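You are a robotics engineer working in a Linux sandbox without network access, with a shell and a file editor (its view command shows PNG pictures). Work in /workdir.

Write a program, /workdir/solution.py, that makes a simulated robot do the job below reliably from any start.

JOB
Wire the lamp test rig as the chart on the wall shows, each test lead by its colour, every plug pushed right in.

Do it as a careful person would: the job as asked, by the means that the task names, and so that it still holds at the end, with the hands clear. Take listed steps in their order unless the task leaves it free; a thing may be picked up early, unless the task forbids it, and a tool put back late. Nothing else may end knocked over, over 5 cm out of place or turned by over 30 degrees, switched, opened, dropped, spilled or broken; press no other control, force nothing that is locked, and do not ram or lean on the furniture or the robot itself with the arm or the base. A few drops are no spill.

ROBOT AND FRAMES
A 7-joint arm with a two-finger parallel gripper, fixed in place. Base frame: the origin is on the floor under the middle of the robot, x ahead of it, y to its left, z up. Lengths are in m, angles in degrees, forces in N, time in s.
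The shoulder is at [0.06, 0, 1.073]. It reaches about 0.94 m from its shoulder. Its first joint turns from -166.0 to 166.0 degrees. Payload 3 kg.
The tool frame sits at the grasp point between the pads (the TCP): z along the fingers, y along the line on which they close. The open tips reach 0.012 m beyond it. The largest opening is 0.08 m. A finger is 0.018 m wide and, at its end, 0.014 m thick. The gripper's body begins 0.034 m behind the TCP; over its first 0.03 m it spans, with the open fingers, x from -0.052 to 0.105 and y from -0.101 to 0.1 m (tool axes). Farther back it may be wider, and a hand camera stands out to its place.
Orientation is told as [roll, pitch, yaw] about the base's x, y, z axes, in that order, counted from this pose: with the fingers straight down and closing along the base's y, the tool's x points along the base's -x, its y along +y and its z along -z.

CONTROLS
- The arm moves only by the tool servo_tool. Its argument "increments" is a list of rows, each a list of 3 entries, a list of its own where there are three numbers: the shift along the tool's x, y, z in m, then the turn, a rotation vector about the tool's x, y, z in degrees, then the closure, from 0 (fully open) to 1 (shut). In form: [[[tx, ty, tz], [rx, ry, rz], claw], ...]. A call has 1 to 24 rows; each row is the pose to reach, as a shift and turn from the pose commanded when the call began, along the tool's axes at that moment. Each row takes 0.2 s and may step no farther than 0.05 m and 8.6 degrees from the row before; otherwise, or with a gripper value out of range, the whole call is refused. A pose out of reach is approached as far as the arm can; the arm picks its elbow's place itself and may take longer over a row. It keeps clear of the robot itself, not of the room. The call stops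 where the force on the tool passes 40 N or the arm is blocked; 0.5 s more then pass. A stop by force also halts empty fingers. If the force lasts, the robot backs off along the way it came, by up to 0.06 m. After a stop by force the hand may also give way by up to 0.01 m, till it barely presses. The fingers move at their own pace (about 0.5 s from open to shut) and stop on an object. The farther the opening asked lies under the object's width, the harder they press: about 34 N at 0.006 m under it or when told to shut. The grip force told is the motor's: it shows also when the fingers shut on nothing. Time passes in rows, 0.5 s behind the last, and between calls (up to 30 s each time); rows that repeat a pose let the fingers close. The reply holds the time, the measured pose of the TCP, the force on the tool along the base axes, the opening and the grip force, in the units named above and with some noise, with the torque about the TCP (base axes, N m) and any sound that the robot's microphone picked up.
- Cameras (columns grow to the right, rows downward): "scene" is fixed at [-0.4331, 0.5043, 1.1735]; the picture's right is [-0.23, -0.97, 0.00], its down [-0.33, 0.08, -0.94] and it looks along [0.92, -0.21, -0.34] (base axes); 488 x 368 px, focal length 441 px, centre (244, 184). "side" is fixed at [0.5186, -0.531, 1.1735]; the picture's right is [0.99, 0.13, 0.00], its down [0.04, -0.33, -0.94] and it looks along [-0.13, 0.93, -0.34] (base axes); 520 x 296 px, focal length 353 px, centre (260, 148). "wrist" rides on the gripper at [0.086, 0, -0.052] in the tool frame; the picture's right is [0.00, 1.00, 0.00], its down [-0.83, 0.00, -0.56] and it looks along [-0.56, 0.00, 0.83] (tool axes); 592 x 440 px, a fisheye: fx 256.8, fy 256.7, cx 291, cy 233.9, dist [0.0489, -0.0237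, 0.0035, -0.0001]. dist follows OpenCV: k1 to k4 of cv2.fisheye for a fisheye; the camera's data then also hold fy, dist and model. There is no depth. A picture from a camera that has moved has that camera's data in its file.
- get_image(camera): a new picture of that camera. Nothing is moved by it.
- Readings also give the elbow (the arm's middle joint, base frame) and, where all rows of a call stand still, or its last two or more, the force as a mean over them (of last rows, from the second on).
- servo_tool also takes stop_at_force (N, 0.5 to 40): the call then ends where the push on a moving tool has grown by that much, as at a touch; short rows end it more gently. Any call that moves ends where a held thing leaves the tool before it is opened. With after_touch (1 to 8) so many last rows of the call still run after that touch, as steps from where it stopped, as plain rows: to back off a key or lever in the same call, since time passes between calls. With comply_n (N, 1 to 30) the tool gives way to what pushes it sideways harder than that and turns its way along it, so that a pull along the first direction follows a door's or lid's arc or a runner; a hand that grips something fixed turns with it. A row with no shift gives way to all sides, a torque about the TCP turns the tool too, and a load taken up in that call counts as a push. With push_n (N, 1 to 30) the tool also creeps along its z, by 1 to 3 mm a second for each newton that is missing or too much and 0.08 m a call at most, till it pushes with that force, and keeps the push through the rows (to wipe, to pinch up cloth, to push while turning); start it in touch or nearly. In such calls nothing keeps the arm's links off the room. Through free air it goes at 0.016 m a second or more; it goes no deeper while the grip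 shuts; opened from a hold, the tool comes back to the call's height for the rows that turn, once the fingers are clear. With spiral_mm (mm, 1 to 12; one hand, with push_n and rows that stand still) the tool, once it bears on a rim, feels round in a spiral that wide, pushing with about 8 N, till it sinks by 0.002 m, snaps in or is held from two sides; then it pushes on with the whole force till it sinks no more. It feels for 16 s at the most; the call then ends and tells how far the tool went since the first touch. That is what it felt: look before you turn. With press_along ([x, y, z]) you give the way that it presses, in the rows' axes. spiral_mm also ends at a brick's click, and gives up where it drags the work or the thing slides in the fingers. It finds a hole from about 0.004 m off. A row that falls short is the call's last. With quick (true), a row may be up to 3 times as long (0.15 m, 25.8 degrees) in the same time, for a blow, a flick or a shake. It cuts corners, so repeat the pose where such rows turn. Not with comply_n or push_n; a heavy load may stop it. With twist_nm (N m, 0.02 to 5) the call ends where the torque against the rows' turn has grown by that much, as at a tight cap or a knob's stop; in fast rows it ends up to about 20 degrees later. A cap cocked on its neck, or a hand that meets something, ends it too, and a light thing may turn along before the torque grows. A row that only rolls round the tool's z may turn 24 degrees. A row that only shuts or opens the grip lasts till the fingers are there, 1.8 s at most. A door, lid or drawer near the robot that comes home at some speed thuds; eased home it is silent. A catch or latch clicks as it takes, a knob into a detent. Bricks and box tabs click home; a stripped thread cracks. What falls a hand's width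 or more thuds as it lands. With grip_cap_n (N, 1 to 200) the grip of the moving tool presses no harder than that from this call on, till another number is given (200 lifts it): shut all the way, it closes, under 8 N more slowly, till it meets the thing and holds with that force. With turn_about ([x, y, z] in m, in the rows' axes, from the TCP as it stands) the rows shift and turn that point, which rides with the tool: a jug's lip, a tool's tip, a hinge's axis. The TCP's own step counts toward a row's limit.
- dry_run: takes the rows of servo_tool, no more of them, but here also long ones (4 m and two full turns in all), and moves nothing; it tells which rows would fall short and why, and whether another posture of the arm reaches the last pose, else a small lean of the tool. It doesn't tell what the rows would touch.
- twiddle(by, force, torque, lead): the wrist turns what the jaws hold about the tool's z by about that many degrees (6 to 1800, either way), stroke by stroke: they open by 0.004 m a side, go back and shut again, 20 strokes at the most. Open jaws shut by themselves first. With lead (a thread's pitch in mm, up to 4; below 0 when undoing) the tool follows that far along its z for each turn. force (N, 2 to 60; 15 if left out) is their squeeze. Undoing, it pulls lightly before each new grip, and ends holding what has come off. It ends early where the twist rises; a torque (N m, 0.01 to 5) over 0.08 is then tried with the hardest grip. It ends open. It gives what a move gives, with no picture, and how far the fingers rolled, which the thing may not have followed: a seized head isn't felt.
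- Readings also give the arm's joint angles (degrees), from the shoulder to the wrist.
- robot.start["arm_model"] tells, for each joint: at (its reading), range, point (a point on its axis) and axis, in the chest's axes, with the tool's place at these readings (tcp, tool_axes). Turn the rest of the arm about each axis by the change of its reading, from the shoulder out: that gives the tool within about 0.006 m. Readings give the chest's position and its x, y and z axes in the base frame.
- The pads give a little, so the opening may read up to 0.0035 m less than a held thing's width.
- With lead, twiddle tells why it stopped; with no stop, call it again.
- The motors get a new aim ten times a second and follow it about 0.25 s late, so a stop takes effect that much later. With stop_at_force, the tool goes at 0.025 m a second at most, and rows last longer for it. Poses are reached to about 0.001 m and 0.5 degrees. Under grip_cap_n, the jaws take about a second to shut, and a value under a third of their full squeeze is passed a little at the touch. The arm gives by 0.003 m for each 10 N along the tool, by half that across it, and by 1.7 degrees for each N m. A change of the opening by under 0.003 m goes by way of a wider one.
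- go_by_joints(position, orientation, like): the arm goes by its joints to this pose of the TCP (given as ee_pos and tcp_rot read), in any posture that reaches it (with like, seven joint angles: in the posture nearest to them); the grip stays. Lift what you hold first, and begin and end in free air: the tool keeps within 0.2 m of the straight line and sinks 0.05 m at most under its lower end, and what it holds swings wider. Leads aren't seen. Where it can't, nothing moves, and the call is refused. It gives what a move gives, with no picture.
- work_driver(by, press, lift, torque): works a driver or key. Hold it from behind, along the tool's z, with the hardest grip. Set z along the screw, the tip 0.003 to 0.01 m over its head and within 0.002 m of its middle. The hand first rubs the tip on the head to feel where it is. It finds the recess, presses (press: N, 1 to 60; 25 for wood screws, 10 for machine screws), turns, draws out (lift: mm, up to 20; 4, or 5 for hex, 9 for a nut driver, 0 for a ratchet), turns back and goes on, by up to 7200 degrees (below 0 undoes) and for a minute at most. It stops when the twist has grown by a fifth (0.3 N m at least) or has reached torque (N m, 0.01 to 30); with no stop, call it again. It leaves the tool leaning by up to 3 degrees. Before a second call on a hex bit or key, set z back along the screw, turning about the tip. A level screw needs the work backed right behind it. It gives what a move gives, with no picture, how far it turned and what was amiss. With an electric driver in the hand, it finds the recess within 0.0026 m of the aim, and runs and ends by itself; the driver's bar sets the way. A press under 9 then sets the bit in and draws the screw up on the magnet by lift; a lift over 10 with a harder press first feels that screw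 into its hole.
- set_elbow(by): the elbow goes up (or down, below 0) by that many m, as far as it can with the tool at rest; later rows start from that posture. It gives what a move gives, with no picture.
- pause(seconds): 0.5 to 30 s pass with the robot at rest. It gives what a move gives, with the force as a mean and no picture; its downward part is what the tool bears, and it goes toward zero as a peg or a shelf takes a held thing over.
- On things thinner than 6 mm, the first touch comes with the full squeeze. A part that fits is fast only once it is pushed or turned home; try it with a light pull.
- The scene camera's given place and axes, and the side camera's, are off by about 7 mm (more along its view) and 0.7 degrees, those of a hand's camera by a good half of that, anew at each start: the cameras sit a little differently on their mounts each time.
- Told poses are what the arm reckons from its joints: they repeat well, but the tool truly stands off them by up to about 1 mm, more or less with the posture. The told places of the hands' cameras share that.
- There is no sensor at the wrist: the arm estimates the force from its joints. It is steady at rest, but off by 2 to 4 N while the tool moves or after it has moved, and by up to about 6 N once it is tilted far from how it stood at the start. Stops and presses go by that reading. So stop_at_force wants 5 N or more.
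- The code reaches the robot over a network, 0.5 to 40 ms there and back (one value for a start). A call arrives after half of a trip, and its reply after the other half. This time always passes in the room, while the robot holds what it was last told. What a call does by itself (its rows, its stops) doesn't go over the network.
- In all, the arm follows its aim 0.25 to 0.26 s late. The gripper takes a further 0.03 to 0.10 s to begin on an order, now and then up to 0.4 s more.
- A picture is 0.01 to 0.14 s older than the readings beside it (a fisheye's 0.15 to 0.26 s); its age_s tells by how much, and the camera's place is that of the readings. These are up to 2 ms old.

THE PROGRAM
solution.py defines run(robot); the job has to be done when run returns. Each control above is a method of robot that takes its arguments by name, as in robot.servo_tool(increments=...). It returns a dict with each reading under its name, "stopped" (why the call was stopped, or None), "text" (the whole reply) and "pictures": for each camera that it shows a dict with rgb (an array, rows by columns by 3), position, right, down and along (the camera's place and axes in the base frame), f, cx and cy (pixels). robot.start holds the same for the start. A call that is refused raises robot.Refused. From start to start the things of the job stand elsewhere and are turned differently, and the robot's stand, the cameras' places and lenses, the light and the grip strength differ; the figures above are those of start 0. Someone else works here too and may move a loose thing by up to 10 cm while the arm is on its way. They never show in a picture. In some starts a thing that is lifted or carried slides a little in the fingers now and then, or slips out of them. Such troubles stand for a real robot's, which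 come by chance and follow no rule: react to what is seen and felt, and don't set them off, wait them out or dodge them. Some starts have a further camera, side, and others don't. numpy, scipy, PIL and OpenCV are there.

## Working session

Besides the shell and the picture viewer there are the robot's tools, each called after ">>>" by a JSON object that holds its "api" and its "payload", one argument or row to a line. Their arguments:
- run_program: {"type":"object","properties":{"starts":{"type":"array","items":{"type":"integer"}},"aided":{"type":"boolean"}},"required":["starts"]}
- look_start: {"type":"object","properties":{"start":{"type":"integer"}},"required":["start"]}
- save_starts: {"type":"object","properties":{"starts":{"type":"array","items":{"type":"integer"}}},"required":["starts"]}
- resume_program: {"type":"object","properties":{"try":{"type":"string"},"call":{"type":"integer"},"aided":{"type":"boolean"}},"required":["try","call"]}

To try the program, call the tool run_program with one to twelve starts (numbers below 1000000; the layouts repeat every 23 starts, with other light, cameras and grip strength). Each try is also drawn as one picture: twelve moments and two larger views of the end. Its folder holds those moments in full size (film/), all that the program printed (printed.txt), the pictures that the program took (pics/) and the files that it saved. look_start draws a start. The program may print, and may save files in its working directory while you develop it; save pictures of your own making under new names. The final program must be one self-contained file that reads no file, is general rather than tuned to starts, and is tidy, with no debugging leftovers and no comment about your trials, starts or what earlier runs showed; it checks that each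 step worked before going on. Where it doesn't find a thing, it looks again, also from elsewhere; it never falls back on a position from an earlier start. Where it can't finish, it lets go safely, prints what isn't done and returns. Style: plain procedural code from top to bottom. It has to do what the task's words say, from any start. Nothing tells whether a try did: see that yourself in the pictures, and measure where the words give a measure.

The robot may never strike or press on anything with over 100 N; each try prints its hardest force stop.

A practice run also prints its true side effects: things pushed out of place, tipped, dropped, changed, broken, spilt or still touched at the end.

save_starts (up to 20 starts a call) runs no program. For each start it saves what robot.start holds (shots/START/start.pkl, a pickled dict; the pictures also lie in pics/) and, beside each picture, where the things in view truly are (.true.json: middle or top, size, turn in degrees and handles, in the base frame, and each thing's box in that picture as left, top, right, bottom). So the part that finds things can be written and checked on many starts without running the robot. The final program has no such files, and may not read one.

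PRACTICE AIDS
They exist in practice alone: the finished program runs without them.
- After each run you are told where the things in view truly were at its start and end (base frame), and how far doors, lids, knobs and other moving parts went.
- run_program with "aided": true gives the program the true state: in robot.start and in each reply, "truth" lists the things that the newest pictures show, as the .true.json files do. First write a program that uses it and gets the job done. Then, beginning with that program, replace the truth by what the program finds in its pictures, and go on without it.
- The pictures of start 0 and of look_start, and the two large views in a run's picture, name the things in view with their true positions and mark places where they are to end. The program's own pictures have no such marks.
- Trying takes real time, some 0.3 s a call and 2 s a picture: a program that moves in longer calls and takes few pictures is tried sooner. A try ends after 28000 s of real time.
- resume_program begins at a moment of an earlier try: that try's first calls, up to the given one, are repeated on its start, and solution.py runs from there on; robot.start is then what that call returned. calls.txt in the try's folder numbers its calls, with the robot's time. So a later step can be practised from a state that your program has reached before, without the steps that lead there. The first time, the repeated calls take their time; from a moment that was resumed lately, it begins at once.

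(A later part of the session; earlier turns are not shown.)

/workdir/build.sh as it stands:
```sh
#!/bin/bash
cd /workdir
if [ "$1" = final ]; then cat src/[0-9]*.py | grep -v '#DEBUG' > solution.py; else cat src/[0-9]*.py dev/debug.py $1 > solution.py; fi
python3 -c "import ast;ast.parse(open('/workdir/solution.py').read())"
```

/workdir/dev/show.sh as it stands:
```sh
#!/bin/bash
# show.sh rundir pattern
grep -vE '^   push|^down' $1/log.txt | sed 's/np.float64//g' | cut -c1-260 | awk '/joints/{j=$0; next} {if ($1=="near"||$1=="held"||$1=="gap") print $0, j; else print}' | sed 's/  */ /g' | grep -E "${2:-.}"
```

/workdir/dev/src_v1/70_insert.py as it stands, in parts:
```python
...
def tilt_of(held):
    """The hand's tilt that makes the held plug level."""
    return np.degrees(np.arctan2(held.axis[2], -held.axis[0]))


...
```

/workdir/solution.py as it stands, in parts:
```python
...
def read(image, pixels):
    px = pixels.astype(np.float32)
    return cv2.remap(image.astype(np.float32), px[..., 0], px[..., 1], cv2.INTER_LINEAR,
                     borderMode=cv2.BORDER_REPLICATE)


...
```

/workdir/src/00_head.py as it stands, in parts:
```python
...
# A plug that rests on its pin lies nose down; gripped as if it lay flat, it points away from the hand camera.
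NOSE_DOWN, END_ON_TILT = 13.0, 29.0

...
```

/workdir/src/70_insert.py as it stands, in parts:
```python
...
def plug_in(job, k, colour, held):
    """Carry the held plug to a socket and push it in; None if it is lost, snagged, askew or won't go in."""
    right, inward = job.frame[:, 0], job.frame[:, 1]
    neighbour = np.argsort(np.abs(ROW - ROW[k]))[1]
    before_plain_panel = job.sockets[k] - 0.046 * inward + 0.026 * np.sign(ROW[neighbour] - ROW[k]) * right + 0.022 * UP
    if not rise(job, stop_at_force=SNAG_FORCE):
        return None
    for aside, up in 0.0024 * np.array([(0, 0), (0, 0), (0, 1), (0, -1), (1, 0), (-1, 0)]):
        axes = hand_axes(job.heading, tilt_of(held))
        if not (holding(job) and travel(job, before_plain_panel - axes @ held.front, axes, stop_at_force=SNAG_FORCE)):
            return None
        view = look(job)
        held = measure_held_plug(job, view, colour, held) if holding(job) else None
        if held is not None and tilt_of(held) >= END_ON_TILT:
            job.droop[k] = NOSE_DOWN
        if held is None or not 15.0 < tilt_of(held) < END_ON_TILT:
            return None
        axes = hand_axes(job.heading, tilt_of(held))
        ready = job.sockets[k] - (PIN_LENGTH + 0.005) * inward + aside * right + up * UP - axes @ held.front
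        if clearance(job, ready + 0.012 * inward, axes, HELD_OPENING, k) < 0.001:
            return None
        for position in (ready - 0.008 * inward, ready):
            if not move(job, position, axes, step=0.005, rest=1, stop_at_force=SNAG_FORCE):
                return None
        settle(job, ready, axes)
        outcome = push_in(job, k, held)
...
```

```bash
cd /workdir && python3 - <<'E'
p='src/70_insert.py'
s=open(p).read()
old='''    for aside, up in 0.0024 * np.array([(0, 0), (0, 0), (0, 1), (0, -1), (1, 0), (-1, 0)]):
'''
new='''    for failures, (aside, up) in enumerate(0.0024 * np.array([(0, 0), (0, 0), (0, 1), (0, -1), (1, 0), (-1, 0)])):
'''
assert old in s
s=s.replace(old,new)
old='''        if held is not None and tilt_of(held) >= END_ON_TILT:
            job.droop[k] = NOSE_DOWN
        if held is None or not 15.0 < tilt_of(held) < END_ON_TILT:
            return None
'''
new='''        if held is None or tilt_of(held) < 15.0:
            return None
        if tilt_of(held) > (END_ON_TILT if failures else 36.0):
            job.droop[k] = NOSE_DOWN
            return None
'''
assert old in s
s=s.replace(old,new)
open(p,'w').write(s)
E
sed -i 's/^NOSE_DOWN, END_ON_TILT = 13.0, 29.0/NOSE_DOWN, END_ON_TILT = 13.0, 28.5/' src/00_head.py
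./build.sh final; sed -n 1,420p solution.py; ./build.sh dev/hook702.py
```

```text
"""Wire the lamp test rig as the wall chart shows.

The hand camera finds the row of sockets, reads the chart and is calibrated on the sockets.
Each plug is then picked off the bench, measured in the fingers, pushed into its socket and checked.
"""
from functools import cache
from itertools import combinations, product
from types import SimpleNamespace

import cv2
import numpy as np
from scipy.optimize import least_squares
from scipy.spatial.transform import Rotation

UP = np.array([0.0, 0.0, 1.0])
FINGERS_DOWN = np.diag([-1.0, 1.0, -1.0])
COLOURS = ("red", "black", "yellow", "blue")

# The sockets from left to right: name, ring colour, distance along the row of instruments.
SOCKETS = [("SUPPLY +", "red", 0.0), ("SUPPLY -", "black", 0.060),
           ("METER A", "red", 0.163), ("METER V", "red", 0.215), ("METER COM", "black", 0.267),
           ("LAMP -", "black", 0.358), ("LAMP +", "red", 0.410), ("LAMP SENSOR", "blue", 0.462),
           ("LUX IN", "blue", 0.562), ("LUX OUT", "yellow", 0.618)]
ROW = np.array([s[2] for s in SOCKETS])
RING_RADIUS = 0.0095
SOCKET_HEIGHT = 0.048
WALL_DISTANCE = 0.17

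# The instruments as boxes in the rig's frame: left, right, front, back, top.
INSTRUMENTS = [(-0.042, 0.102, 0.0, 0.15, 0.125), (0.128, 0.302, 0.0, 0.15, 0.115),
               (0.323, 0.497, 0.0, 0.15, 0.100), (0.380, 0.440, 0.03, 0.15, 0.150),
               (0.528, 0.652, 0.0, 0.15, 0.115), (-1.0, 2.0, 0.15, 0.5, 2.0)]

BODY_LENGTH, BODY_RADIUS, PIN_LENGTH, BOOT_LENGTH = 0.032, 0.0065, 0.016, 0.011
CABLE_LENGTH, CABLE_WIDTH, HELD_OPENING = 0.32, 0.004, 0.0115

# The map of the bench top, in the rig's frame.
CELL = 0.001
MAP_ALONG = np.arange(-0.157, 0.817, CELL)
MAP_TOWARDS = np.arange(-0.276, 0.08, CELL)

TRAVEL_HEIGHT, HOVER_HEIGHT, REACH = 0.08, 0.065, 0.84
SNAG_FORCE, MOST_STEPS = 12.0, 45

# A plug that rests on its pin lies nose down; gripped as if it lay flat, it points away from the hand camera.
NOSE_DOWN, END_ON_TILT = 13.0, 28.5

# Places in the rig's frame from which the hand camera looks over the bench.
OVERVIEWS = [(0.31, -0.13, 0.25), (0.08, -0.10, 0.20), (0.54, -0.10, 0.20), (0.31, -0.08, 0.19), (0.31, -0.22, 0.25)]


# ---------------------------------------------------------------- geometry and cameras

def unit(v):
    return v / np.linalg.norm(v, axis=-1, keepdims=True)


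def level(heading):
    """The level direction with this heading (degrees)."""
    return np.array([np.cos(np.radians(heading)), np.sin(np.radians(heading)), 0.0])


def heading_of(v):
    return np.degrees(np.arctan2(v[1], v[0]))


def wrap(angle):
    return (angle + 180.0) % 360.0 - 180.0


def hand_axes(heading, tilt):
    """Tool axes with the fingers leaning towards the heading and the camera trailing."""
    t = np.radians(tilt)
    z = np.sin(t) * level(heading) - np.cos(t) * UP
    x = -np.cos(t) * level(heading) - np.sin(t) * UP
    return np.column_stack([x, np.cross(z, x), z])


def make_view(picture, mount=np.zeros(6)):
    """A picture with its camera's pose, corrected by a shift and a turn on the camera's mount."""
    axes = np.column_stack([picture["right"], picture["down"], picture["along"]])
    return SimpleNamespace(
        picture=picture, rgb=picture["rgb"], dist=picture.get("dist"),
        focal=np.array([picture["f"], picture.get("fy", picture["f"])]),
        centre=np.array([picture["cx"], picture["cy"]]),
        origin=np.asarray(picture["position"]) + axes @ mount[:3],
        axes=axes @ Rotation.from_rotvec(mount[3:]).as_matrix())


def fisheye_gain(view, angle):
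    return 1.0 + sum(k * angle ** (2 * i + 2) for i, k in enumerate(view.dist))


def project(view, points):
    q = (np.asarray(points) - view.origin) @ view.axes
    if view.dist is None:
        scale = 1.0 / np.maximum(q[..., 2], 1e-6)
    else:
        off_axis = np.maximum(np.hypot(q[..., 0], q[..., 1]), 1e-9)
        angle = np.minimum(np.arctan2(off_axis, q[..., 2]), 1.6)
        scale = angle * fisheye_gain(view, angle) / off_axis
    return view.centre + view.focal * q[..., :2] * scale[..., None]


def rays(view, pixels):
    xy = (np.asarray(pixels, float) - view.centre) / view.focal
    radius = np.maximum(np.linalg.norm(xy, axis=-1, keepdims=True), 1e-9)
    angle = np.arctan(radius)
    if view.dist is not None:
        for _ in range(8):
            angle = radius / fisheye_gain(view, angle)
    return np.concatenate([xy / radius * np.sin(angle), np.cos(angle)], axis=-1) @ view.axes.T


def triangulate(sightings):
    """The point nearest to the rays of (view, pixel) pairs."""
    across = [np.eye(3) - np.outer(d, d) for d in (rays(v, px) for v, px in sightings)]
    return np.linalg.solve(sum(across), sum(m @ v.origin for m, (v, _) in zip(across, sightings)))


def sample(view, points, image=None):
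    """The picture's values at an array (rows, columns, 3) of points in space."""
    px = project(view, points).astype(np.float32)
    image = view.rgb if image is None else image
    return cv2.remap(image.astype(np.float32), px[..., 0], px[..., 1], cv2.INTER_LINEAR)


def plane_grid(origin, across, down, columns, rows):
    return origin + columns[None, :, None] * across + rows[:, None, None] * down


def colour_masks(rgb):
    """Which pixels are clearly red, yellow or blue."""
    r, g, b = np.moveaxis(rgb.astype(np.float32) + 4.0, -1, 0)
    return {"red": (r > 1.55 * g) & (r > 1.55 * b) & (g - b < 0.3 * (r - b)) & (r > 50),
            "yellow": (g > 1.65 * b) & (g > 0.72 * r) & (g < 1.15 * r) & (r > 70),
            "blue": (b > 1.45 * r) & (b > 1.15 * g) & (b > 50)}


def blobs(mask, smallest, largest=np.inf):
    """Centres of the patches of a mask, the biggest first."""
    _, _, stats, centres = cv2.connectedComponentsWithStats(mask.astype(np.uint8))
    order = 1 + np.argsort(-stats[1:, cv2.CC_STAT_AREA])
    return [centres[k] for k in order if smallest <= stats[k, cv2.CC_STAT_AREA] <= largest]


# ---------------------------------------------------------------- moving

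def tcp(job):
    return np.array(job.reading["ee_pos"])


def tool_axes(job):
    return Rotation.from_euler("xyz", job.reading["tcp_rot"], degrees=True).as_matrix() @ FINGERS_DOWN


def force(job):
    return np.array(job.reading["contact_force"])


def servo(job, rows, **options):
    job.reading = job.robot.servo_tool(increments=rows, **options)
    return not job.reading["stopped"]


def row_towards(job, position, axes):
    """The shift and turn, in the tool's axes, from where the tool is to a pose."""
    now = tool_axes(job)
    return now.T @ (position - tcp(job)), Rotation.from_matrix(now.T @ axes).as_rotvec(degrees=True)


def is_at(job, position, axes, distance=0.004, angle=3.0):
    shift, turn = row_towards(job, position, axes)
    return np.linalg.norm(shift) < distance and np.linalg.norm(turn) < angle


def move(job, position, axes=None, step=0.03, rest=0, **options):
    """Go in a straight line; False if the arm was stopped or can't get there."""
    axes = tool_axes(job) if axes is None else axes
    for _ in range(8):
        start = tcp(job), tool_axes(job)
        shift, turn = row_towards(job, position, axes)
        count = max(1, int(np.ceil(max(np.linalg.norm(shift) / step, np.linalg.norm(turn) / 6.0))))
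        parts = np.minimum(np.arange(1, count + rest + 1) / count, 1.0)[:24]
        if not servo(job, [[list(shift * s), list(turn * s), job.claw] for s in parts], **options):
            return False
        if is_at(job, position, axes):
            return True
        if is_at(job, *start):
            break
    return False


def settle(job, position, axes, tolerance=0.0003):
    """Take out what is left of the error after a move."""
    for _ in range(3):
        if not is_at(job, position, axes, tolerance, 0.5):
            move(job, position, axes, step=0.01, rest=1)


def straighten_arm(job):
    """Put the elbow back up and a flipped wrist back over, so that the joints have room again. Needs free air."""
    if abs(job.reading["joint angles"][2]) > 15.0:
        job.reading = job.robot.set_elbow(by=0.4)
    joints, azimuth = job.reading["joint angles"], heading_of(tcp(job))
    if abs(joints[4]) > 90.0 or abs(joints[2]) > 60.0:
        like = [azimuth, 0.0, 0.0, joints[3], 0.0, 50.0, azimuth - job.heading]
        try:
            job.reading = job.robot.go_by_joints(position=job.reading["ee_pos"], orientation=job.reading["tcp_rot"],
                                                 like=like)
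        except job.robot.Refused as refusal:
            print("The arm keeps its posture:", refusal)


def aim_opening(job, opening):
    """Set the opening that the fingers take during the next move."""
    job.claw = float(np.clip(1.0 - opening / 0.08, 0.0, 1.0))


def set_opening(job, opening):
    aim_opening(job, opening)
    servo(job, [[[0, 0, 0], [0, 0, 0], job.claw]] * 2)


def look(job):
    """A picture from the hand camera, once the arm has come to rest."""
    job.reading = job.robot.pause(seconds=0.9)
    return make_view(job.robot.get_image(camera="wrist")["pictures"]["wrist"], job.mount)


def to_rig(job, points):
    """Points as (along the row, towards the panels, above the bench), from the foot of the first socket."""
    return (points - job.corner) @ job.frame


def from_rig(job, along, towards, height):
    return job.corner + job.frame @ np.array([along, towards, height])


def box_surface(low, high, spacing=0.008):
    ticks = [np.linspace(a, b, int((b - a) / spacing) + 2) for a, b in zip(low, high)]
    points = np.stack(np.meshgrid(*ticks), axis=-1).reshape(-1, 3)
    return points[np.any(np.isclose(points, low) | np.isclose(points, high), axis=1)]


# The hand in the tool's frame: its body, the block on its leading side, one finger and the camera.
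HAND = np.vstack([box_surface((-0.021, -0.103, -0.06), (0.021, 0.103, -0.034)),
                  box_surface((-0.03, -0.1, -0.13), (0.03, 0.1, -0.06), 0.016),
                  box_surface((-0.052, -0.022, -0.087), (-0.03, 0.022, -0.045))])
FINGER = np.vstack([box_surface((-0.009, 0.0, -0.008), (0.009, 0.014, 0.012)),
                    box_surface((-0.01, 0.004, -0.034), (0.01, 0.026, -0.008))])
CAMERA, CAMERA_RADIUS = np.array([0.086, 0.0, -0.052]), 0.02


def clearance(job, position, axes, opening, skip=None):
    """The least distance from the hand at this pose to the instruments and the plugs in them."""
    finger = FINGER + (0.0, 0.5 * opening, 0.0)
    points = to_rig(job, position + np.vstack([HAND, finger, finger * (1, -1, 1), CAMERA]) @ axes.T)
    plugs = [(ROW[k] - BODY_RADIUS, ROW[k] + BODY_RADIUS, -0.06, 0.0, SOCKET_HEIGHT + BODY_RADIUS)
             for k in job.plugged if k != skip]
    boxes = np.array(INSTRUMENTS + plugs)
    low = np.column_stack([boxes[:, 0], boxes[:, 2], np.full(len(boxes), -1.0)])
    outside = np.maximum(low[:, None] - points, points - boxes[:, None, [1, 3, 4]])
    distance = np.linalg.norm(np.maximum(outside, 0.0), axis=2) + np.minimum(outside.max(axis=2), 0.0)
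    distance[:, -1] -= CAMERA_RADIUS
    return distance.min()


def line_clearance(job, start, end):
    """The least clearance on the straight way between two (position, axes) poses."""
    turn = Rotation.from_matrix(start[1].T @ end[1]).as_rotvec()
    opening = max(job.reading["opening"], 0.08 * (1.0 - job.claw))
    poses = [(start[0] + s * (end[0] - start[0]), start[1] @ Rotation.from_rotvec(s * turn).as_matrix())
             for s in np.linspace(0.08, 0.92, 12)]
    return min(clearance(job, *pose, opening) for pose in poses)


def travel(job, position, axes, **options):
    """Go to a pose above the leads, swinging out from the panels where the straight way is too close."""
    start, end = (tcp(job), tool_axes(job)), (position, axes)
    for out in np.arange(0.0, 0.13, 0.03):
        shift = -out * job.frame[:, 1]
        way = (start[0] + shift, start[1]), (end[0] + shift, end[1])
        if line_clearance(job, *way) > 0.012:
            break
    if out > 0 and not (move(job, *way[0], **options) and move(job, *way[1], **options)):
        return False
    return move(job, position, axes, **options)


def descend(job, position, axes, slow=0.003):
    """Go straight down, the last part very slowly; False if something was touched on the way."""
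    return (move(job, position + slow * UP, axes, step=0.004, stop_at_force=10.0)
            and move(job, position, axes, step=0.0008, rest=1, stop_at_force=8.0))


def rise(job, **options):
    """Go up to where the fingers pass over the leads, and back from the panels."""
    along, towards, height = to_rig(job, tcp(job))
    back = 0.02 if towards > -0.04 else 0.0
    clear = from_rig(job, along, towards - back, TRAVEL_HEIGHT + back)
    return height > TRAVEL_HEIGHT - 0.004 or move(job, clear, step=0.015, **options)


def let_go(job):
    """Open the fingers a little, rise clear, then open wide so that no cable stays between them."""
    set_opening(job, min(max(0.024, job.reading["opening"] + 0.008), 0.08))
    if not rise(job, stop_at_force=SNAG_FORCE):
        set_opening(job, 0.06 if clearance(job, tcp(job), tool_axes(job), 0.06) > 0.0 else 0.035)
        rise(job)
    aim_opening(job, 0.06)


def go_high(job, number=0):
    """Go to one of the places high above the bench, with the fingers pointing down and the arm in an easy posture."""
    position, axes = from_rig(job, *OVERVIEWS[number % len(OVERVIEWS)]), hand_axes(job.heading, 0.0)
    if not travel(job, position, axes, step=0.04):
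        travel(job, position, hand_axes(job.heading, 25.0), step=0.04)
    if to_rig(job, tcp(job))[2] > 0.17:
        straighten_arm(job)
    if not is_at(job, position, axes):
        travel(job, position, axes, step=0.04)


def look_down(job, along, towards):
    """A picture from straight above a place on the bench, or as near to that as the hand can get."""
    position, axes = from_rig(job, along, min(towards + CAMERA[0], -0.01), 0.175), hand_axes(job.heading, 0.0)
    position[:2] *= min(1.0, REACH / np.linalg.norm(position[:2]))
    if not travel(job, position, axes):
        go_high(job)
        travel(job, position, axes)
    return look(job)


# ---------------------------------------------------------------- finding the rig

def meter_pixel(view):
    """The middle of the orange meter in a picture, or None."""
    hue, sat, val = cv2.split(cv2.cvtColor(cv2.GaussianBlur(view.rgb, (0, 0), 0.8), cv2.COLOR_RGB2HSV))
    orange = ((hue >= 7) & (hue <= 19) & (sat > 120) & (val > 60)).astype(np.uint8)
    found = blobs(cv2.morphologyEx(orange, cv2.MORPH_OPEN, np.ones((3, 3), np.uint8)), 150)
    return found[0] if found else None


def match_socket_row(view):
    """Socket positions and the heading into the panels, from the ring colours in one picture."""
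    masks = colour_masks(cv2.GaussianBlur(view.rgb, (0, 0), 0.6))
    spots = {c: np.array(blobs(m, 8, 400)).reshape(-1, 2) for c, m in masks.items()}
    coloured = [k for k, s in enumerate(SOCKETS) if s[1] in spots and len(spots[s[1]])]
    best, best_score = None, 4.0
    for i, j in combinations(coloured, 2):
        if ROW[j] - ROW[i] < 0.25:
            continue
        for a in rays(view, spots[SOCKETS[i][1]]):
            for b in rays(view, spots[SOCKETS[j][1]]):
                if max(a[2], b[2]) > -0.1:
                    continue
                span = a / a[2] - b / b[2]
                drop = (ROW[j] - ROW[i]) / max(np.linalg.norm(span), 1e-6)
                if not 0.05 < drop < 0.6 or np.cross(span, a)[2] <= 0:
                    continue
                row = view.origin - drop * a / a[2] + np.outer(ROW - ROW[i], unit(span))
                px = project(view, row)
                miss = np.array([np.linalg.norm(spots[SOCKETS[k][1]] - px[k], axis=1).min() for k in coloured])
                score = np.sum(1.0 / (1.0 + (miss / 3.0) ** 2))
                if score > best_score:
                    best, best_score = (row, heading_of(span) + 90.0), score
    return best


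def measure_ring(view, centre, heading, search=0.004):
    """The pixel at the middle of the socket ring expected about `centre`, or None."""
    right = level(heading - 90.0)
    px_size = np.linalg.norm(centre - view.origin) / view.focal[0]
    angles = np.linspace(0.0, 2.0 * np.pi, 48, endpoint=False)
    circle = np.column_stack([np.cos(angles), np.sin(angles)])
    spokes = circle @ np.array([right, UP])
    steps = np.arange(-search, search + 1e-6, 0.001)
    middles = plane_grid(centre, right, UP, steps, steps).reshape(-1, 1, 3)
    darkest = view.rgb.min(axis=2)
    inner, outer = (sample(view, middles + r * spokes, darkest) for r in (0.0072, 0.0122))
    centre = middles[np.argmax(np.percentile(outer - inner, 25, axis=1) + np.mean(outer - inner, axis=1)), 0]
    radii = RING_RADIUS + np.linspace(-1.0, 1.0, 25) * np.clip(2.5 * px_size, 0.002, 0.0035)
    for _ in range(3):
        profile = sample(view, centre + spokes[:, None] * radii[None, :, None], darkest)
        low, high = profile[:, :3].mean(axis=1), profile[:, -3:].mean(axis=1)
        good = (high > 1.35 * low + 6.0) & (high < 1.3 * np.median(high))
        if good.sum() < 38:
            return None
        inside = np.clip((high[:, None] - profile) / np.maximum(high - low, 1.0)[:, None], 0.0, 1.0)
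        edge = radii[0] + inside.mean(axis=1) * (radii[-1] - radii[0])
        terms = np.column_stack([circle, np.ones(48), np.cos(2 * angles)])
        fit = np.linalg.lstsq(terms[good], edge[good], rcond=None)[0]
        centre = centre + fit[0] * right + fit[1] * UP
    if np.std((terms @ fit - edge)[good]) > 0.3 * px_size + 0.0001 or abs(fit[2] - RING_RADIUS) > 0.0015:
        return None
    return project(view, centre)


def read_chart(view, sockets, heading):
    """The two socket numbers that the chart joins with each colour, or None if it can't be read."""
    wall = sockets.mean(axis=0) + WALL_DISTANCE * level(heading)
    cells = plane_grid(wall, level(heading - 90.0), -UP, np.arange(-0.45, 0.45, 0.001), np.arange(-0.55, -0.1, 0.001))
    rgb = sample(view, cells)
    light = np.log(rgb.mean(axis=2) + 20.0)
    angles = np.linspace(0.0, 2.0 * np.pi, 16, endpoint=False)

    def around(radius):
        shifts = [np.float32([[1, 0, radius * np.cos(a)], [0, 1, radius * np.sin(a)]]) for a in angles]
        return np.array([cv2.warpAffine(light, m, light.shape[::-1], borderMode=cv2.BORDER_REPLICATE) for m in shifts])

    best = None
    for radius in (6.0, 7.0, 8.0, 9.5):
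        rim = np.sort(np.minimum(light, around(radius + 5.0)) - around(radius), axis=0)
        ringness = np.minimum(rim[4], np.sort(light - around(radius), axis=0)[1])
        band = cv2.dilate(ringness, np.ones((9, 1), np.uint8))
        peaks = np.where(band >= cv2.dilate(band, np.ones((1, 31), np.uint8)), band, 0.0)
        strength = np.sort(peaks, axis=1)[:, -len(SOCKETS):]
        row = np.argmax(strength.sum(axis=1) + 10.0 * strength[:, 0])
        if best is None or strength[row].sum() > best[0].sum():
```

>>> {"api": "resume_program", "payload": {
  "try": "024_start702315",
  "call": 472,
  "aided": true
}}

```text
start 702315: the program ran to its end; ended at 819 s after 114 calls; force stops 0; side effects: none; picture: runs/027_start702315/film.png
truly, at the start (base frame, m): red test lead middle [0.273, 0.387, 0.745]; red test plug middle [0.328, 0.494, 0.747], turned -49.0 degrees; red test plug middle [0.377, 0.436, 0.746], turned -39.0 degrees; black test lead middle [0.324, 0.395, 0.742]; black test plug middle [0.364, 0.537, 0.746], turned -51.0 degrees; black test plug middle [0.474, 0.407, 0.746], turned -51.0 degrees; yellow test lead middle [0.516, 0.278, 0.742]; yellow test plug middle [0.579, 0.383, 0.746], turned -55.0 degrees; yellow test plug middle [0.637, 0.301, 0.746], turned -55.0 degrees; blue test lead middle [0.614, 0.16, 0.742]; blue test plug middle [0.658, 0.274, 0.746], turned -45.0 degrees; blue test plug middle [0.728, 0.203, 0.746], turned -45.0 degrees
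truly, at the end (base frame, m): red test lead middle [0.364, 0.523, 0.762]; red test plug middle [0.365, 0.662, 0.788], turned -45.0 degrees; red test plug middle [0.481, 0.547, 0.788], turned -45.0 degrees; black test lead middle [0.439, 0.452, 0.765]; black test plug middle [0.408, 0.62, 0.788], turned -45.0 degrees; black test plug middle [0.619, 0.409, 0.788], turned -45.0 degrees; yellow test lead middle [0.529, 0.35, 0.763]; yellow test plug middle [0.554, 0.474, 0.788], turned -45.0 degrees; yellow test plug middle [0.655, 0.373, 0.788], turned -45.0 degrees; blue test lead middle [0.652, 0.223, 0.764]; blue test plug middle [0.692, 0.336, 0.788], turned -46.0 degrees; blue test plug middle [0.763, 0.265, 0.788], turned -45.0 degrees
plugged 8 picks 2 frees 2 helds 3 gaps 1 short 0 outcomes dh
```

```bash
cd /workdir && dev/show.sh runs/027_start702315 'grasp|held|outcome|shut|free|down|gap|true|end' | cut -c1-220; ./build.sh final; sed -n 420,860p solution.py
```

```text
== free black 2.59 6.54 665.4
free [ 0.116 -0.154 0.014] [ 0.185 -0.21 0.014] 0.132 0.0 1.04
grasp 12.0 95 None 0.021 2.59
shut 0.0029 44.0 -0.0001
== free black 2.06 3.62 697.9
free [ 0.11 -0.161 0.014] [ 0.161 -0.222 0.014] 0.122 0.0 0.88
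grasp 12.0 67 None 0.013 2.06
shut 0.0026 44.2 0.0004
grasp 23.0 -5 0.026 0.02 0.1
shut 0.0112 43.8 -0.0003
held black [ 1.3 6.1 -7. 0.1 -0.4] 0.62 tilt 30.0 joints [ 54 36 7 113 -50 13 62]
held black [ 0.8 -0.2 -0.2 -0.1 -0.6] 0.69 tilt 30.2 joints [ 69 38 -10 113 -63 3 80]
outcome down
grasp 10.0 -4 0.029 0.02 3.2
shut 0.0109 43.9 -0.0004
held black [ 0.7 -0.4 -2.6 0.2 0.4] 0.65 tilt 25.6 joints [ 53 36 9 114 -53 14 64]
outcome home
gap 1 black 0.3 0.71 0.67 joints [ 38 41 29 87 -23 57 28]
        if best is None or strength[row].sum() > best[0].sum():
            columns = np.sort(np.argsort(peaks[row])[-len(SOCKETS):])
            rows = [row - 4 + np.argmax(ringness[max(row - 4, 0):row + 5, c]) for c in columns]
            best = strength[row], radius, columns, rows
    strength, radius, columns, rows = best
    between_boxes = np.sort(np.argsort(np.diff(columns))[-3:])
    if strength[0] < 0.02 or list(between_boxes) != list(np.flatnonzero(np.diff(ROW) > 0.07)):
        return None
    wiring = {colour: [] for colour in COLOURS}
    for k, (column, row) in enumerate(zip(columns, rows)):
        below = rgb[int(row + 3.8 * radius):int(row + 5.5 * radius), max(column - 14, 0):column + 15].mean(axis=0)
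        ink = below / below[np.argmax(below.sum(axis=1))]
        r, g, b = ink[np.argmin(ink.min(axis=1))]
        if min(r, g, b) < 0.78:
            colour = "blue" if b > 1.25 * r else "red" if r > 1.4 * g else "yellow" if g > 1.22 * b else "black"
            wiring[colour].append(k)
    return wiring if all(len(ends) == 2 for ends in wiring.values()) else None


def sight_rings(view, sockets, heading, search=0.004):
    """(picture, socket number, pixel) for each ring that a view shows well."""
    seen = []
    for k, centre in enumerate(sockets):
        sight = unit(centre - view.origin)
        if sight @ level(heading) > 0.5 and sight @ view.axes[:, 2] > 0.55:
            pixel = measure_ring(view, centre, heading, search)
            if pixel is not None:
                seen.append((view.picture, k, pixel))
    return seen


def fit_rig(sightings, first, heading, mount):
    """The sockets, their heading and the camera's mount that best explain the ring sightings."""
    pictures = list({id(p): p for p, _, _ in sightings}.values())
    groups = [([k for p, k, _ in sightings if p is q], [px for p, _, px in sightings if p is q]) for q in pictures]

    def misses(x):
        sockets = x[:3] + np.outer(ROW, level(x[3] - 90.0))
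        off = [(project(make_view(p, x[4:]), sockets[ks]) - px).ravel() for p, (ks, px) in zip(pictures, groups)]
        return np.concatenate(off + [x[4:7] / 0.01, x[7:] / 0.02])

    fit = least_squares(misses, np.r_[first, heading, mount], loss="soft_l1", f_scale=0.5, x_scale="jac")
    x = fit.x
    return x[:3] + np.outer(ROW, level(x[3] - 90.0)), x[3], x[4:], np.sqrt(np.mean(fit.fun ** 2))


# ---------------------------------------------------------------- seeing plugs

def colour_map(job, rgb, colour):
    """About 1 more on a lead of this colour than on the bench or a panel beside it."""
    r, g, b = np.moveaxis((cv2.GaussianBlur(rgb.astype(np.float32), (0, 0), 0.6) + 6.0) / job.bench_rgb, -1, 0)
    if colour == "black":
        return -np.log(np.maximum(np.maximum(r, g), b)) / 0.6
    strong, weak, floor, span = {"red": (r, np.maximum(g, b), 0.06, 0.36),
                                 "yellow": (g, b, 0.05, 0.27),
                                 "blue": (b, r, 0.17, 0.3)}[colour]
    return np.clip(((strong - weak) / (strong + weak) - floor) / span, 0.0, 1.0)


def outline(view, fronts, axes, length, radii, side_count, arc_count):
    """Pixels round the outlines of many cones, given their front centres and axes, and outward normals."""
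    towards = view.origin - fronts
    ahead = np.sum(towards * axes, axis=1, keepdims=True)
    across = towards - ahead * axes
    e1 = unit(across)
    e2 = np.cross(axes, e1)
    graze = np.arccos(np.minimum(np.mean(radii) / np.linalg.norm(across, axis=1, keepdims=True), 0.999))
    side = (np.arange(side_count) + 0.5) / side_count
    arc = (np.arange(arc_count) + 0.5) / max(arc_count, 1)
    front_arc = -graze + arc * np.where(ahead > 0, 2 * graze - 2 * np.pi, 2 * graze)
    rear_arc = graze + arc * np.where(ahead < -length, 2 * np.pi - 2 * graze, -2 * graze)
    pieces = [(np.zeros(arc_count), front_arc), (side, graze + 0 * side),
              (np.ones(arc_count), rear_arc), (side[::-1], -graze + 0 * side)]
    middle = project(view, fronts - 0.5 * length * axes)[:, None]
    pixels, normals = [], []
    for back, angle in pieces:
        if len(back):
            spokes = np.cos(angle)[..., None] * e1[:, None] + np.sin(angle)[..., None] * e2[:, None]
            px = project(view, fronts[:, None] - (back * length)[:, None] * axes[:, None]
                         + np.interp(back, (0, 1), radii)[:, None] * spokes)
            normal = unit(np.gradient(px, axis=1)[..., ::-1] * (1.0, -1.0) + 1e-9)
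            pixels.append(px)
            normals.append(normal * np.sign(np.sum(normal * (px - middle), axis=2, keepdims=True)))
    return np.concatenate(pixels, axis=1), np.concatenate(normals, axis=1)


def read(image, pixels):
    px = pixels.astype(np.float32)
    return cv2.remap(image.astype(np.float32), px[..., 0], px[..., 1], cv2.INTER_LINEAR,
                     borderMode=cv2.BORDER_REPLICATE)


def contrast(image, pixels, normals, reach):
    return np.clip(read(image, pixels - reach * normals) - read(image, pixels + reach * normals), -0.5, 1.0)


def plug_fit(view, image, fronts, axes, reach):
    """How well plugs at these poses match the edges in a colour map: up to 1."""
    body = outline(view, fronts, axes, BODY_LENGTH, (BODY_RADIUS, BODY_RADIUS), 8, 7)
    boot = outline(view, fronts - BODY_LENGTH * axes, axes, BOOT_LENGTH, (0.0042, 0.0026), 3, 0)
    return 0.85 * contrast(image, *body, reach).mean(axis=1) + 0.15 * contrast(image, *boot, reach).mean(axis=1)


def best_of(score, start, spread, rounds=6, count=300):
    """Maximise a function of many parameter rows at once by sampling ever closer round the best."""
    noise = np.random.default_rng(0).standard_normal((rounds, count, len(start)))
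    best, spread = np.array(start, float), np.array(spread, float)
    for k in range(rounds):
        tries = best + noise[k] * spread
        tries[0] = best
        top = tries[np.argsort(-score(tries))[:count // 15]]
        best, spread = top[:4].mean(axis=0), 0.8 * top.std(axis=0) + 0.2 * spread
    return best, float(score(best[None])[0])


def directions(headings, pitches):
    h, p = np.radians(headings), np.radians(pitches)
    return np.stack([np.cos(h) * np.cos(p), np.sin(h) * np.cos(p), np.sin(p) + 0 * h], axis=-1)


def fit_lying_plug(job, view, image, colour, middle):
    """The plug that lies on the bench with its body near `middle`, and how well it fits."""
    px_size = np.linalg.norm(middle - view.origin) / view.focal[0]

    def score(x, reach):
        axes = directions(x[:, 2], 0.0)
        middles = np.column_stack([x[:, :2], np.full(len(x), job.bench + BODY_RADIUS)])
        return plug_fit(view, image, middles + 0.5 * BODY_LENGTH * axes, axes, reach)

    coarse = max(1.5, 0.003 / px_size)
    grid = np.array([[*(middle + s * level(h))[:2], h] for h in range(0, 180, 10) for s in np.arange(-3, 4) * 0.003])
    rough = grid[np.argmax(score(grid, coarse) + score(grid + (0, 0, 180), coarse))]
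    rough, _ = best_of(lambda x: score(x, coarse), rough, (0.003, 0.003, 8.0), 3, 150)
    plugs = []
    for turn in (0.0, 180.0):
        x, fit = best_of(lambda x: score(x, 1.8), rough + (0, 0, turn), (0.002, 0.002, 4.0), 5, 150)
        centre, axis = np.array([x[0], x[1], job.bench + BODY_RADIUS]), level(x[2])
        reach = np.array([0.020, 0.023, 0.026, 0.036, 0.040])
        ends = [sample(view, plane_grid(centre, np.cross(UP, axis), way * axis, np.arange(-4, 5) * 0.001, reach), image)
                for way in (-1.0, 1.0)]
        tail = np.clip(ends[0].max(axis=1) - ends[1].max(axis=1), -1.0, 1.0).mean()
        plugs.append(SimpleNamespace(colour=colour, centre=centre, heading=wrap(x[2]), fit=fit, rank=fit + 0.3 * tail))
    return max(plugs, key=lambda p: p.rank)


def bench_cells(job, height):
    return plane_grid(from_rig(job, 0.0, 0.0, height), job.frame[:, 0], job.frame[:, 1], MAP_ALONG, MAP_TOWARDS)


def bench_map(job, view):
    """The bench from above: where it is in sight, and where each colour of lead lies."""
    cells = bench_cells(job, 0.005)
    px = project(view, cells)
    height, width = view.rgb.shape[:2]
    seen = (px.min(axis=2) > 1) & (px[..., 0] < width - 2) & (px[..., 1] < height - 2)
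    seen &= read(cv2.erode(view.rgb.max(axis=2), np.ones((5, 5), np.uint8)), px) > 8
    off_centre = (px - view.centre) / view.focal
    behind_fingers = (off_centre[..., 1] >= 0.27) & (np.abs(off_centre[..., 0]) <= 0.6)
    along, towards, _ = to_rig(job, view.origin)
    passing = along + (MAP_ALONG - along) * towards / np.minimum(towards - MAP_TOWARDS[:, None], -0.001)
    beside_instruments = (np.maximum(passing, MAP_ALONG) < -0.07) | (np.minimum(passing, MAP_ALONG) > 0.68)
    seen &= ~behind_fingers & ((MAP_TOWARDS[:, None] < -0.004) | beside_instruments)
    maps = {c: colour_map(job, view.rgb, c) for c in COLOURS}
    leads = {c: read(maps[c], px) for c in COLOURS}
    darker = cv2.morphologyEx(leads["black"], cv2.MORPH_TOPHAT, np.ones((25, 25), np.uint8))
    leads["black"] = np.clip(darker - 0.3, 0.0, 1.0)
    leads = {c: leads[c] * seen for c in COLOURS}
    any_lead = np.max(list(leads.values()), axis=0)
    return SimpleNamespace(view=view, cells=cells, seen=seen, maps=maps, leads=leads, any_lead=any_lead)


def map_cell(job, points):
    return (to_rig(job, points)[..., :2] - (MAP_ALONG[0], MAP_TOWARDS[0])) / CELL


def map_value(job, layer, points):
    """A layer of the bench map at an array (rows, columns, 3) of points."""
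    return read(layer, map_cell(job, points))


def free_room(bench, taken):
    """For each cell of the map, the distance to the nearest one that is taken or out of sight."""
    return cv2.distanceTransform(((taken == 0) & bench.seen).astype(np.uint8), cv2.DIST_L2, 3) * CELL


def find_plugs(job, bench, colour, near=None):
    """The plugs of a colour that lie on the bench, or only those near a point, the clearest first."""
    density = cv2.GaussianBlur(bench.leads[colour], (0, 0), 0.0045 / CELL)
    if near is not None:
        density *= np.linalg.norm(bench.cells - near, axis=2) < 0.035
    plugs = []
    for _ in range(6):
        row, column = np.unravel_index(np.argmax(density), density.shape)
        if density[row, column] < 0.3:
            break
        cv2.circle(density, (int(column), int(row)), int(0.016 / CELL), 0.0, -1)
        plug = fit_lying_plug(job, bench.view, bench.maps[colour], colour, bench.cells[row, column])
        if plug.fit > (0.42 if near is None else 0.0) and map_value(job, bench.seen, plug.centre[None, None]) > 0.5:
            plugs.append(plug)
    plugs.sort(key=lambda p: -p.rank)
    return [p for k, p in enumerate(plugs) if not any(overlap(p, q) for q in plugs[:k])]


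def overlap(a, b):
    """Whether two fits are of the same plug."""
    apart = a.centre - b.centre
    return abs(apart @ level(b.heading)) < 0.03 and abs(apart @ level(b.heading + 90.0)) < 0.009


def trace_cable(job, bench, plug, steps=30):
    """Points every 5 mm along a plug's cable, each with the heading back towards the plug."""
    point, heading = plug.centre - (0.5 * BODY_LENGTH + BOOT_LENGTH) * level(plug.heading), plug.heading
    layer = cv2.GaussianBlur(bench.leads[plug.colour], (0, 0), 1.0)
    turns, ahead = np.arange(-30.0, 31.0, 3.0), np.arange(0.004, 0.019, 0.002)
    trace = [(point, heading)]
    for _ in range(steps):
        fan = point - directions(heading + turns, 0.0)[:, None] * ahead[None, :, None]
        found = map_value(job, layer, fan).mean(axis=1) - 0.002 * np.abs(turns)
        if found.max() < 0.12:
            break
        heading += turns[np.argmax(found)]
        point = point - 0.005 * level(heading)
        trace.append((point, heading))
    return trace


def rim_contrast(view, image, centres, axes, angles, reach):
    """The mean step in an image across plug rims, at these angles (degrees) from their tops."""
    sideways, turn = unit(np.cross(axes, UP))[:, None], np.radians(angles)[:, None]
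    spokes = np.cos(turn) * np.cross(sideways, axes[:, None]) + np.sin(turn) * sideways
    px = project(view, centres[:, None] + BODY_RADIUS * spokes)
    return contrast(image, px, unit(px - project(view, centres)[:, None]), reach).mean(axis=1)


def measure_held_plug(job, view, colour, guess):
    """The front centre and axis, in the tool's frame, of the plug in the fingers; None if it isn't there."""
    origin, axes = tcp(job), tool_axes(job)
    light = cv2.GaussianBlur(view.rgb.astype(np.float32), (0, 0), 0.6) + 6.0
    between_fingers = plane_grid(origin, axes[:, 1], axes[:, 2],
                                 np.linspace(-0.003, 0.003, 5), np.linspace(-0.01, -0.004, 7))
    relative = light / np.percentile(sample(view, between_fingers, light), 70, axis=(0, 1))
    unlike = 1.0 - relative.min(axis=2) / np.maximum(relative.max(axis=2), 1.0)
    coloured = unlike if colour == "black" else colour_map(job, view.rgb, colour)
    shade = -np.log(light.mean(axis=2))
    top, bottom = np.linspace(-55.0, 55.0, 12), np.linspace(110.0, 250.0, 16)
    pivot = (guess.front - 0.024 * guess.axis) * (1, 0, 1)
    above = np.cross((0.0, -1.0, 0.0), guess.axis)
    spread = np.array([0.001, 0.002, 6.0, 0.001, 1.5])

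    def poses(x):
        pointing = directions(180.0 - x[:, 4], tilt_of(guess) - x[:, 2])
        pivots = pivot + np.outer(x[:, 0], guess.axis) + np.outer(x[:, 1], above) + np.outer(x[:, 3], (0, 1, 0))
        return pivots + 0.024 * pointing, pointing

    def score(x, against_panel, reach):
        fronts, pointing = (p @ axes.T for p in poses(x))
        rears = origin + fronts - BODY_LENGTH * pointing
        return (0.45 * rim_contrast(view, against_panel, origin + fronts, pointing, top, reach)
                + 0.3 * rim_contrast(view, coloured, rears, pointing, bottom, reach)
                + 0.25 * rim_contrast(view, shade, rears, pointing, top, reach)
                - 0.006 * np.sum((x / spread) ** 2, axis=1))

    x, _ = best_of(lambda x: score(x, np.clip(5.0 * unlike - 0.2, 0.0, 1.0), 3.0), np.zeros(5), 1.3 * spread, 5, 900)
    x, fit = best_of(lambda x: score(x, 2.5 * np.minimum(unlike, 0.4), 1.8), x, 0.2 * spread, 7, 450)
    fronts, pointing = poses(x[None])
    return SimpleNamespace(front=fronts[0], axis=pointing[0]) if fit > 0.2 else None


def tilt_of(held):
    """The hand's tilt that makes the held plug level."""
    return np.degrees(np.arctan2(held.axis[2], -held.axis[0]))


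def measure_gap(job, view, k, colour):
    """How far the plug in a socket stands out, from its rear shoulder as seen from above; None if it isn't there."""
    back, aside = np.arange(0.0, 0.06, 0.00025), np.arange(-21, 22) * 0.0005
    cells = plane_grid(job.sockets[k], job.frame[:, 0], -job.frame[:, 1], aside, back)
    patch = sample(view, cells, colour_map(job, view.rgb, colour))
    core, flank, beside = (patch[:, np.abs(np.abs(aside) - middle) < 0.0011].mean(axis=1)
                           for middle in (0.002, 0.0055, 0.0095))
    full_width = np.clip((flank - beside) / np.maximum(core - beside, 0.25), 0.0, 1.0)
    step = np.convolve(full_width, np.repeat([-1.0, 1.0], 16), "same") / 16
    shoulder = np.argmax(np.where(np.abs(back - BODY_LENGTH - 0.005) < 0.011, step, -2.0))
    gap = back[shoulder] - BODY_LENGTH
    body = np.percentile((core - beside)[(back > gap + 0.006) & (back < gap + 0.03)], 20)
    return gap if step[shoulder] > 0.2 and body > 0.25 else None


# ---------------------------------------------------------------- the survey

def locate_meter(job):
    """Roughly the top of the meter, from the first pictures and, if need be, a look round."""
    views = [make_view(p) for p in job.robot.start["pictures"].values()]
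    radius, height = np.linalg.norm(tcp(job)[:2]), tcp(job)[2]
    for heading in (heading_of(tcp(job)) + turn for turn in (0.0, 35.0, -35.0, 70.0, -70.0, 0.0)):
        sightings = [(v, px) for v, px in ((v, meter_pixel(v)) for v in views) if px is not None]
        for pair in combinations(sightings, 2):
            point = triangulate(pair)
            sights = [rays(v, px) for v, px in pair]
            misses = [np.linalg.norm(np.cross(point - v.origin, d)) for (v, _), d in zip(pair, sights)]
            if max(misses) < 0.04 and sights[0] @ sights[1] < 0.94:
                return point
        move(job, radius * level(heading) + height * UP, hand_axes(heading, 10.0), step=0.04, rest=1)
        views.insert(0, look(job))
    return None


def find_rig(job):
    """Find the sockets and read the chart; True when both are known."""
    job.mount = np.zeros(6)
    meter = locate_meter(job)
    if meter is None:
        return False
    facing, job.claw = heading_of(meter), 1.0
    for back, right, up, tilt in [(0.27, 0.06, 0.2, 50), (0.22, 0.06, 0.15, 40),
                                  (0.25, 0.0, 0.27, 50), (0.3, 0.12, 0.22, 45)]:
        move(job, meter - back * level(facing) + right * level(facing - 90.0) + up * UP, hand_axes(facing, tilt),
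             step=0.04, rest=1)
        view = look(job)
        row = match_socket_row(view)
        if row is None:
            continue
        set_rig(job, *row)
        facing = job.heading
        job.wiring = read_chart(view, *row)
        if job.wiring:
            return True
    return False


def set_rig(job, sockets, heading):
    job.sockets, job.heading = sockets, heading
    job.frame = np.column_stack([level(heading - 90.0), level(heading), UP])
    job.corner = sockets[0] - SOCKET_HEIGHT * UP
    job.bench = job.corner[2]


def calibrate(job):
    """Look at the sockets from many sides, then fit their places and the camera's true place on the hand."""
    sightings, error = [], np.inf
    go_high(job)
    for along, towards, height, turn, tilt in [
            (0.22, -0.11, 0.21, -30, 15), (0.12, -0.10, 0.17, 25, 0), (0.31, -0.11, 0.18, 0, 30),
            (0.46, -0.10, 0.17, -30, 5), (0.48, -0.11, 0.19, 30, 20), (0.51, -0.08, 0.09, 0, 23),
            (0.30, -0.08, 0.09, 0, 23), (0.08, -0.08, 0.09, 0, 23)]:
        move(job, from_rig(job, along, towards, height), hand_axes(job.heading + turn, tilt), step=0.035, rest=2)
        sightings += sight_rings(look(job), job.sockets, job.heading, 0.009)
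        if len(sightings) >= 4:
            sockets, heading, job.mount, error = fit_rig(sightings, job.sockets[0], job.heading, job.mount)
            set_rig(job, sockets, heading)
    return len(sightings) >= 20 and error < 1.5


def measure_bench(job):
    """See the bench's colour, and touch it at a clear spot to know its height exactly."""
    go_high(job)
    view = look(job)
    in_front = sample(view, bench_cells(job, 0.0)[(MAP_TOWARDS > -0.2) & (MAP_TOWARDS < -0.03), 200:-200])
    job.bench_rgb = np.median(in_front, axis=(0, 1)) + 6.0
    bench = bench_map(job, view)
    room = np.minimum(free_room(bench, bench.any_lead > 0.3), 0.035)
    room -= 0.03 * np.abs(MAP_ALONG - 0.31) + ((MAP_TOWARDS < -0.22) | (MAP_TOWARDS > -0.075))[:, None]
    row, column = np.unravel_index(np.argmax(room), room.shape)
    spot, axes = from_rig(job, MAP_ALONG[column], MAP_TOWARDS[row], 0.0), hand_axes(job.heading, 0.0)
    travel(job, spot + TRAVEL_HEIGHT * UP, axes)
    move(job, spot + 0.03 * UP, axes, step=0.02)
    descend(job, spot + (fingertip_depth(0.0) - 0.004) * UP, axes, slow=0.007)
    height = tcp(job)[2] - fingertip_depth(0.0)
    if -0.003 < height - job.bench < 0.002:
        job.bench = height
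    rise(job)


def fingertip_depth(tilt):
    """How far the fingers reach below the TCP."""
    return 0.012 * np.cos(np.radians(tilt)) + 0.009 * np.sin(np.radians(tilt))


# ---------------------------------------------------------------- picking up

def note_surroundings(job, bench, plug, plugs):
    """Add to a plug the run of its cable, the leads lying over that, the other plugs and what else is close by."""
    plug.trace, plug.others = trace_cable(job, bench, plug), [p for p in plugs if p is not plug]
    cable = np.array([point for point, _ in plug.trace])
    foreign = {c: bench.leads[c] - bench.leads[plug.colour] for c in COLOURS if c != plug.colour}
    finely = np.linspace(cable, np.vstack([cable[1:], cable[-1:]]), 5)
    plug.beneath = [c for c in foreign if map_value(job, foreign[c], finely).max() > 0.4]
    taken = bench.any_lead > 0.45
    points = bench.cells[taken]
    from_cable = np.linalg.norm(points[:, None, :2] - cable[:, :2], axis=2).min(axis=1)
    along, aside = (np.abs((points - plug.centre) @ level(plug.heading + way)) for way in (0.0, 90.0))
    margin = 0.003 * (np.maximum(bench.leads[plug.colour], bench.leads["black"])[taken] > 0.3)
    own = ((along < 0.035) & (aside < 0.008 + margin)) | (from_cable < 0.004 + margin)
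    own &= (np.max(list(foreign.values()), axis=0)[taken] < 0.85) | ((along < 0.035) & (aside < 0.003))
    plug.clutter = points[~own & (from_cable < 0.08)]


def grasp_at(job, point, heading, width, tilt, skew):
    """A grasp of something that lies at `point` along `heading`, with the hand turned by `skew` from it."""
    slant = np.radians(abs(skew))
    return SimpleNamespace(position=np.array([point[0], point[1], job.bench + fingertip_depth(tilt) + 0.0003]),
                           heading=heading + skew, tilt=tilt, axes=hand_axes(heading + skew, tilt),
                           opening=width / np.cos(slant) + 0.022 * np.tan(slant) + 0.007)


def mishaps_near(job, point, radius):
    return sum(np.linalg.norm(place[:2] - point[:2]) < radius for place in job.mishaps)


def grasp_cost(job, plug, grasp):
    """How awkward a grasp is: 0 for a free one, infinite if the hand would hit something."""
    turn = wrap(grasp.heading - job.heading)
    if abs(turn) > 160.0 or not -105.0 < turn + job.heading - heading_of(grasp.position) < 170.0:
        return np.inf
    if clearance(job, grasp.position, grasp.axes, grasp.opening) < 0.003:
        return np.inf
    camera = grasp.position + grasp.axes @ CAMERA
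    for other in plug.others + [plug]:
        along = np.clip((camera - other.centre) @ level(other.heading), -0.02, 0.016)
        if np.linalg.norm(camera - other.centre - along * level(other.heading)) < CAMERA_RADIUS + BODY_RADIUS + 0.001:
            return np.inf
    middle = grasp.position + 0.006 * np.sin(np.radians(grasp.tilt)) * level(grasp.heading)
    along, aside = (np.abs((plug.clutter - middle) @ level(grasp.heading + way)) for way in (0.0, 90.0))
    under_fingers = np.sum((along < 0.011) & (aside < 0.5 * grasp.opening + 0.015)) * (CELL / 0.001) ** 2
    return min(under_fingers / 10.0, 3.0 + under_fingers / 100.0) + 1.3 * mishaps_near(job, grasp.position, 0.014)


def cheapest(job, plug, grasps):
    """The least awkward of these grasps, each of which comes with a cost of its own; None if none is possible."""
    best, best_cost = None, np.inf
    for grasp in sorted(grasps, key=lambda g: g.cost):
        if grasp.cost < best_cost:
            grasp.cost += grasp_cost(job, plug, grasp)
            if grasp.cost < best_cost:
                best, best_cost = grasp, grasp.cost
    return best


def plan_plug_grasp(job, plug, k, droop=0.0):
    """The best grasp on a plug's body, which points down by `droop`, from which it can go straight into socket k."""
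    along, aside = ((plug.clutter - plug.centre) @ level(plug.heading + way) for way in (0.0, 90.0))
```

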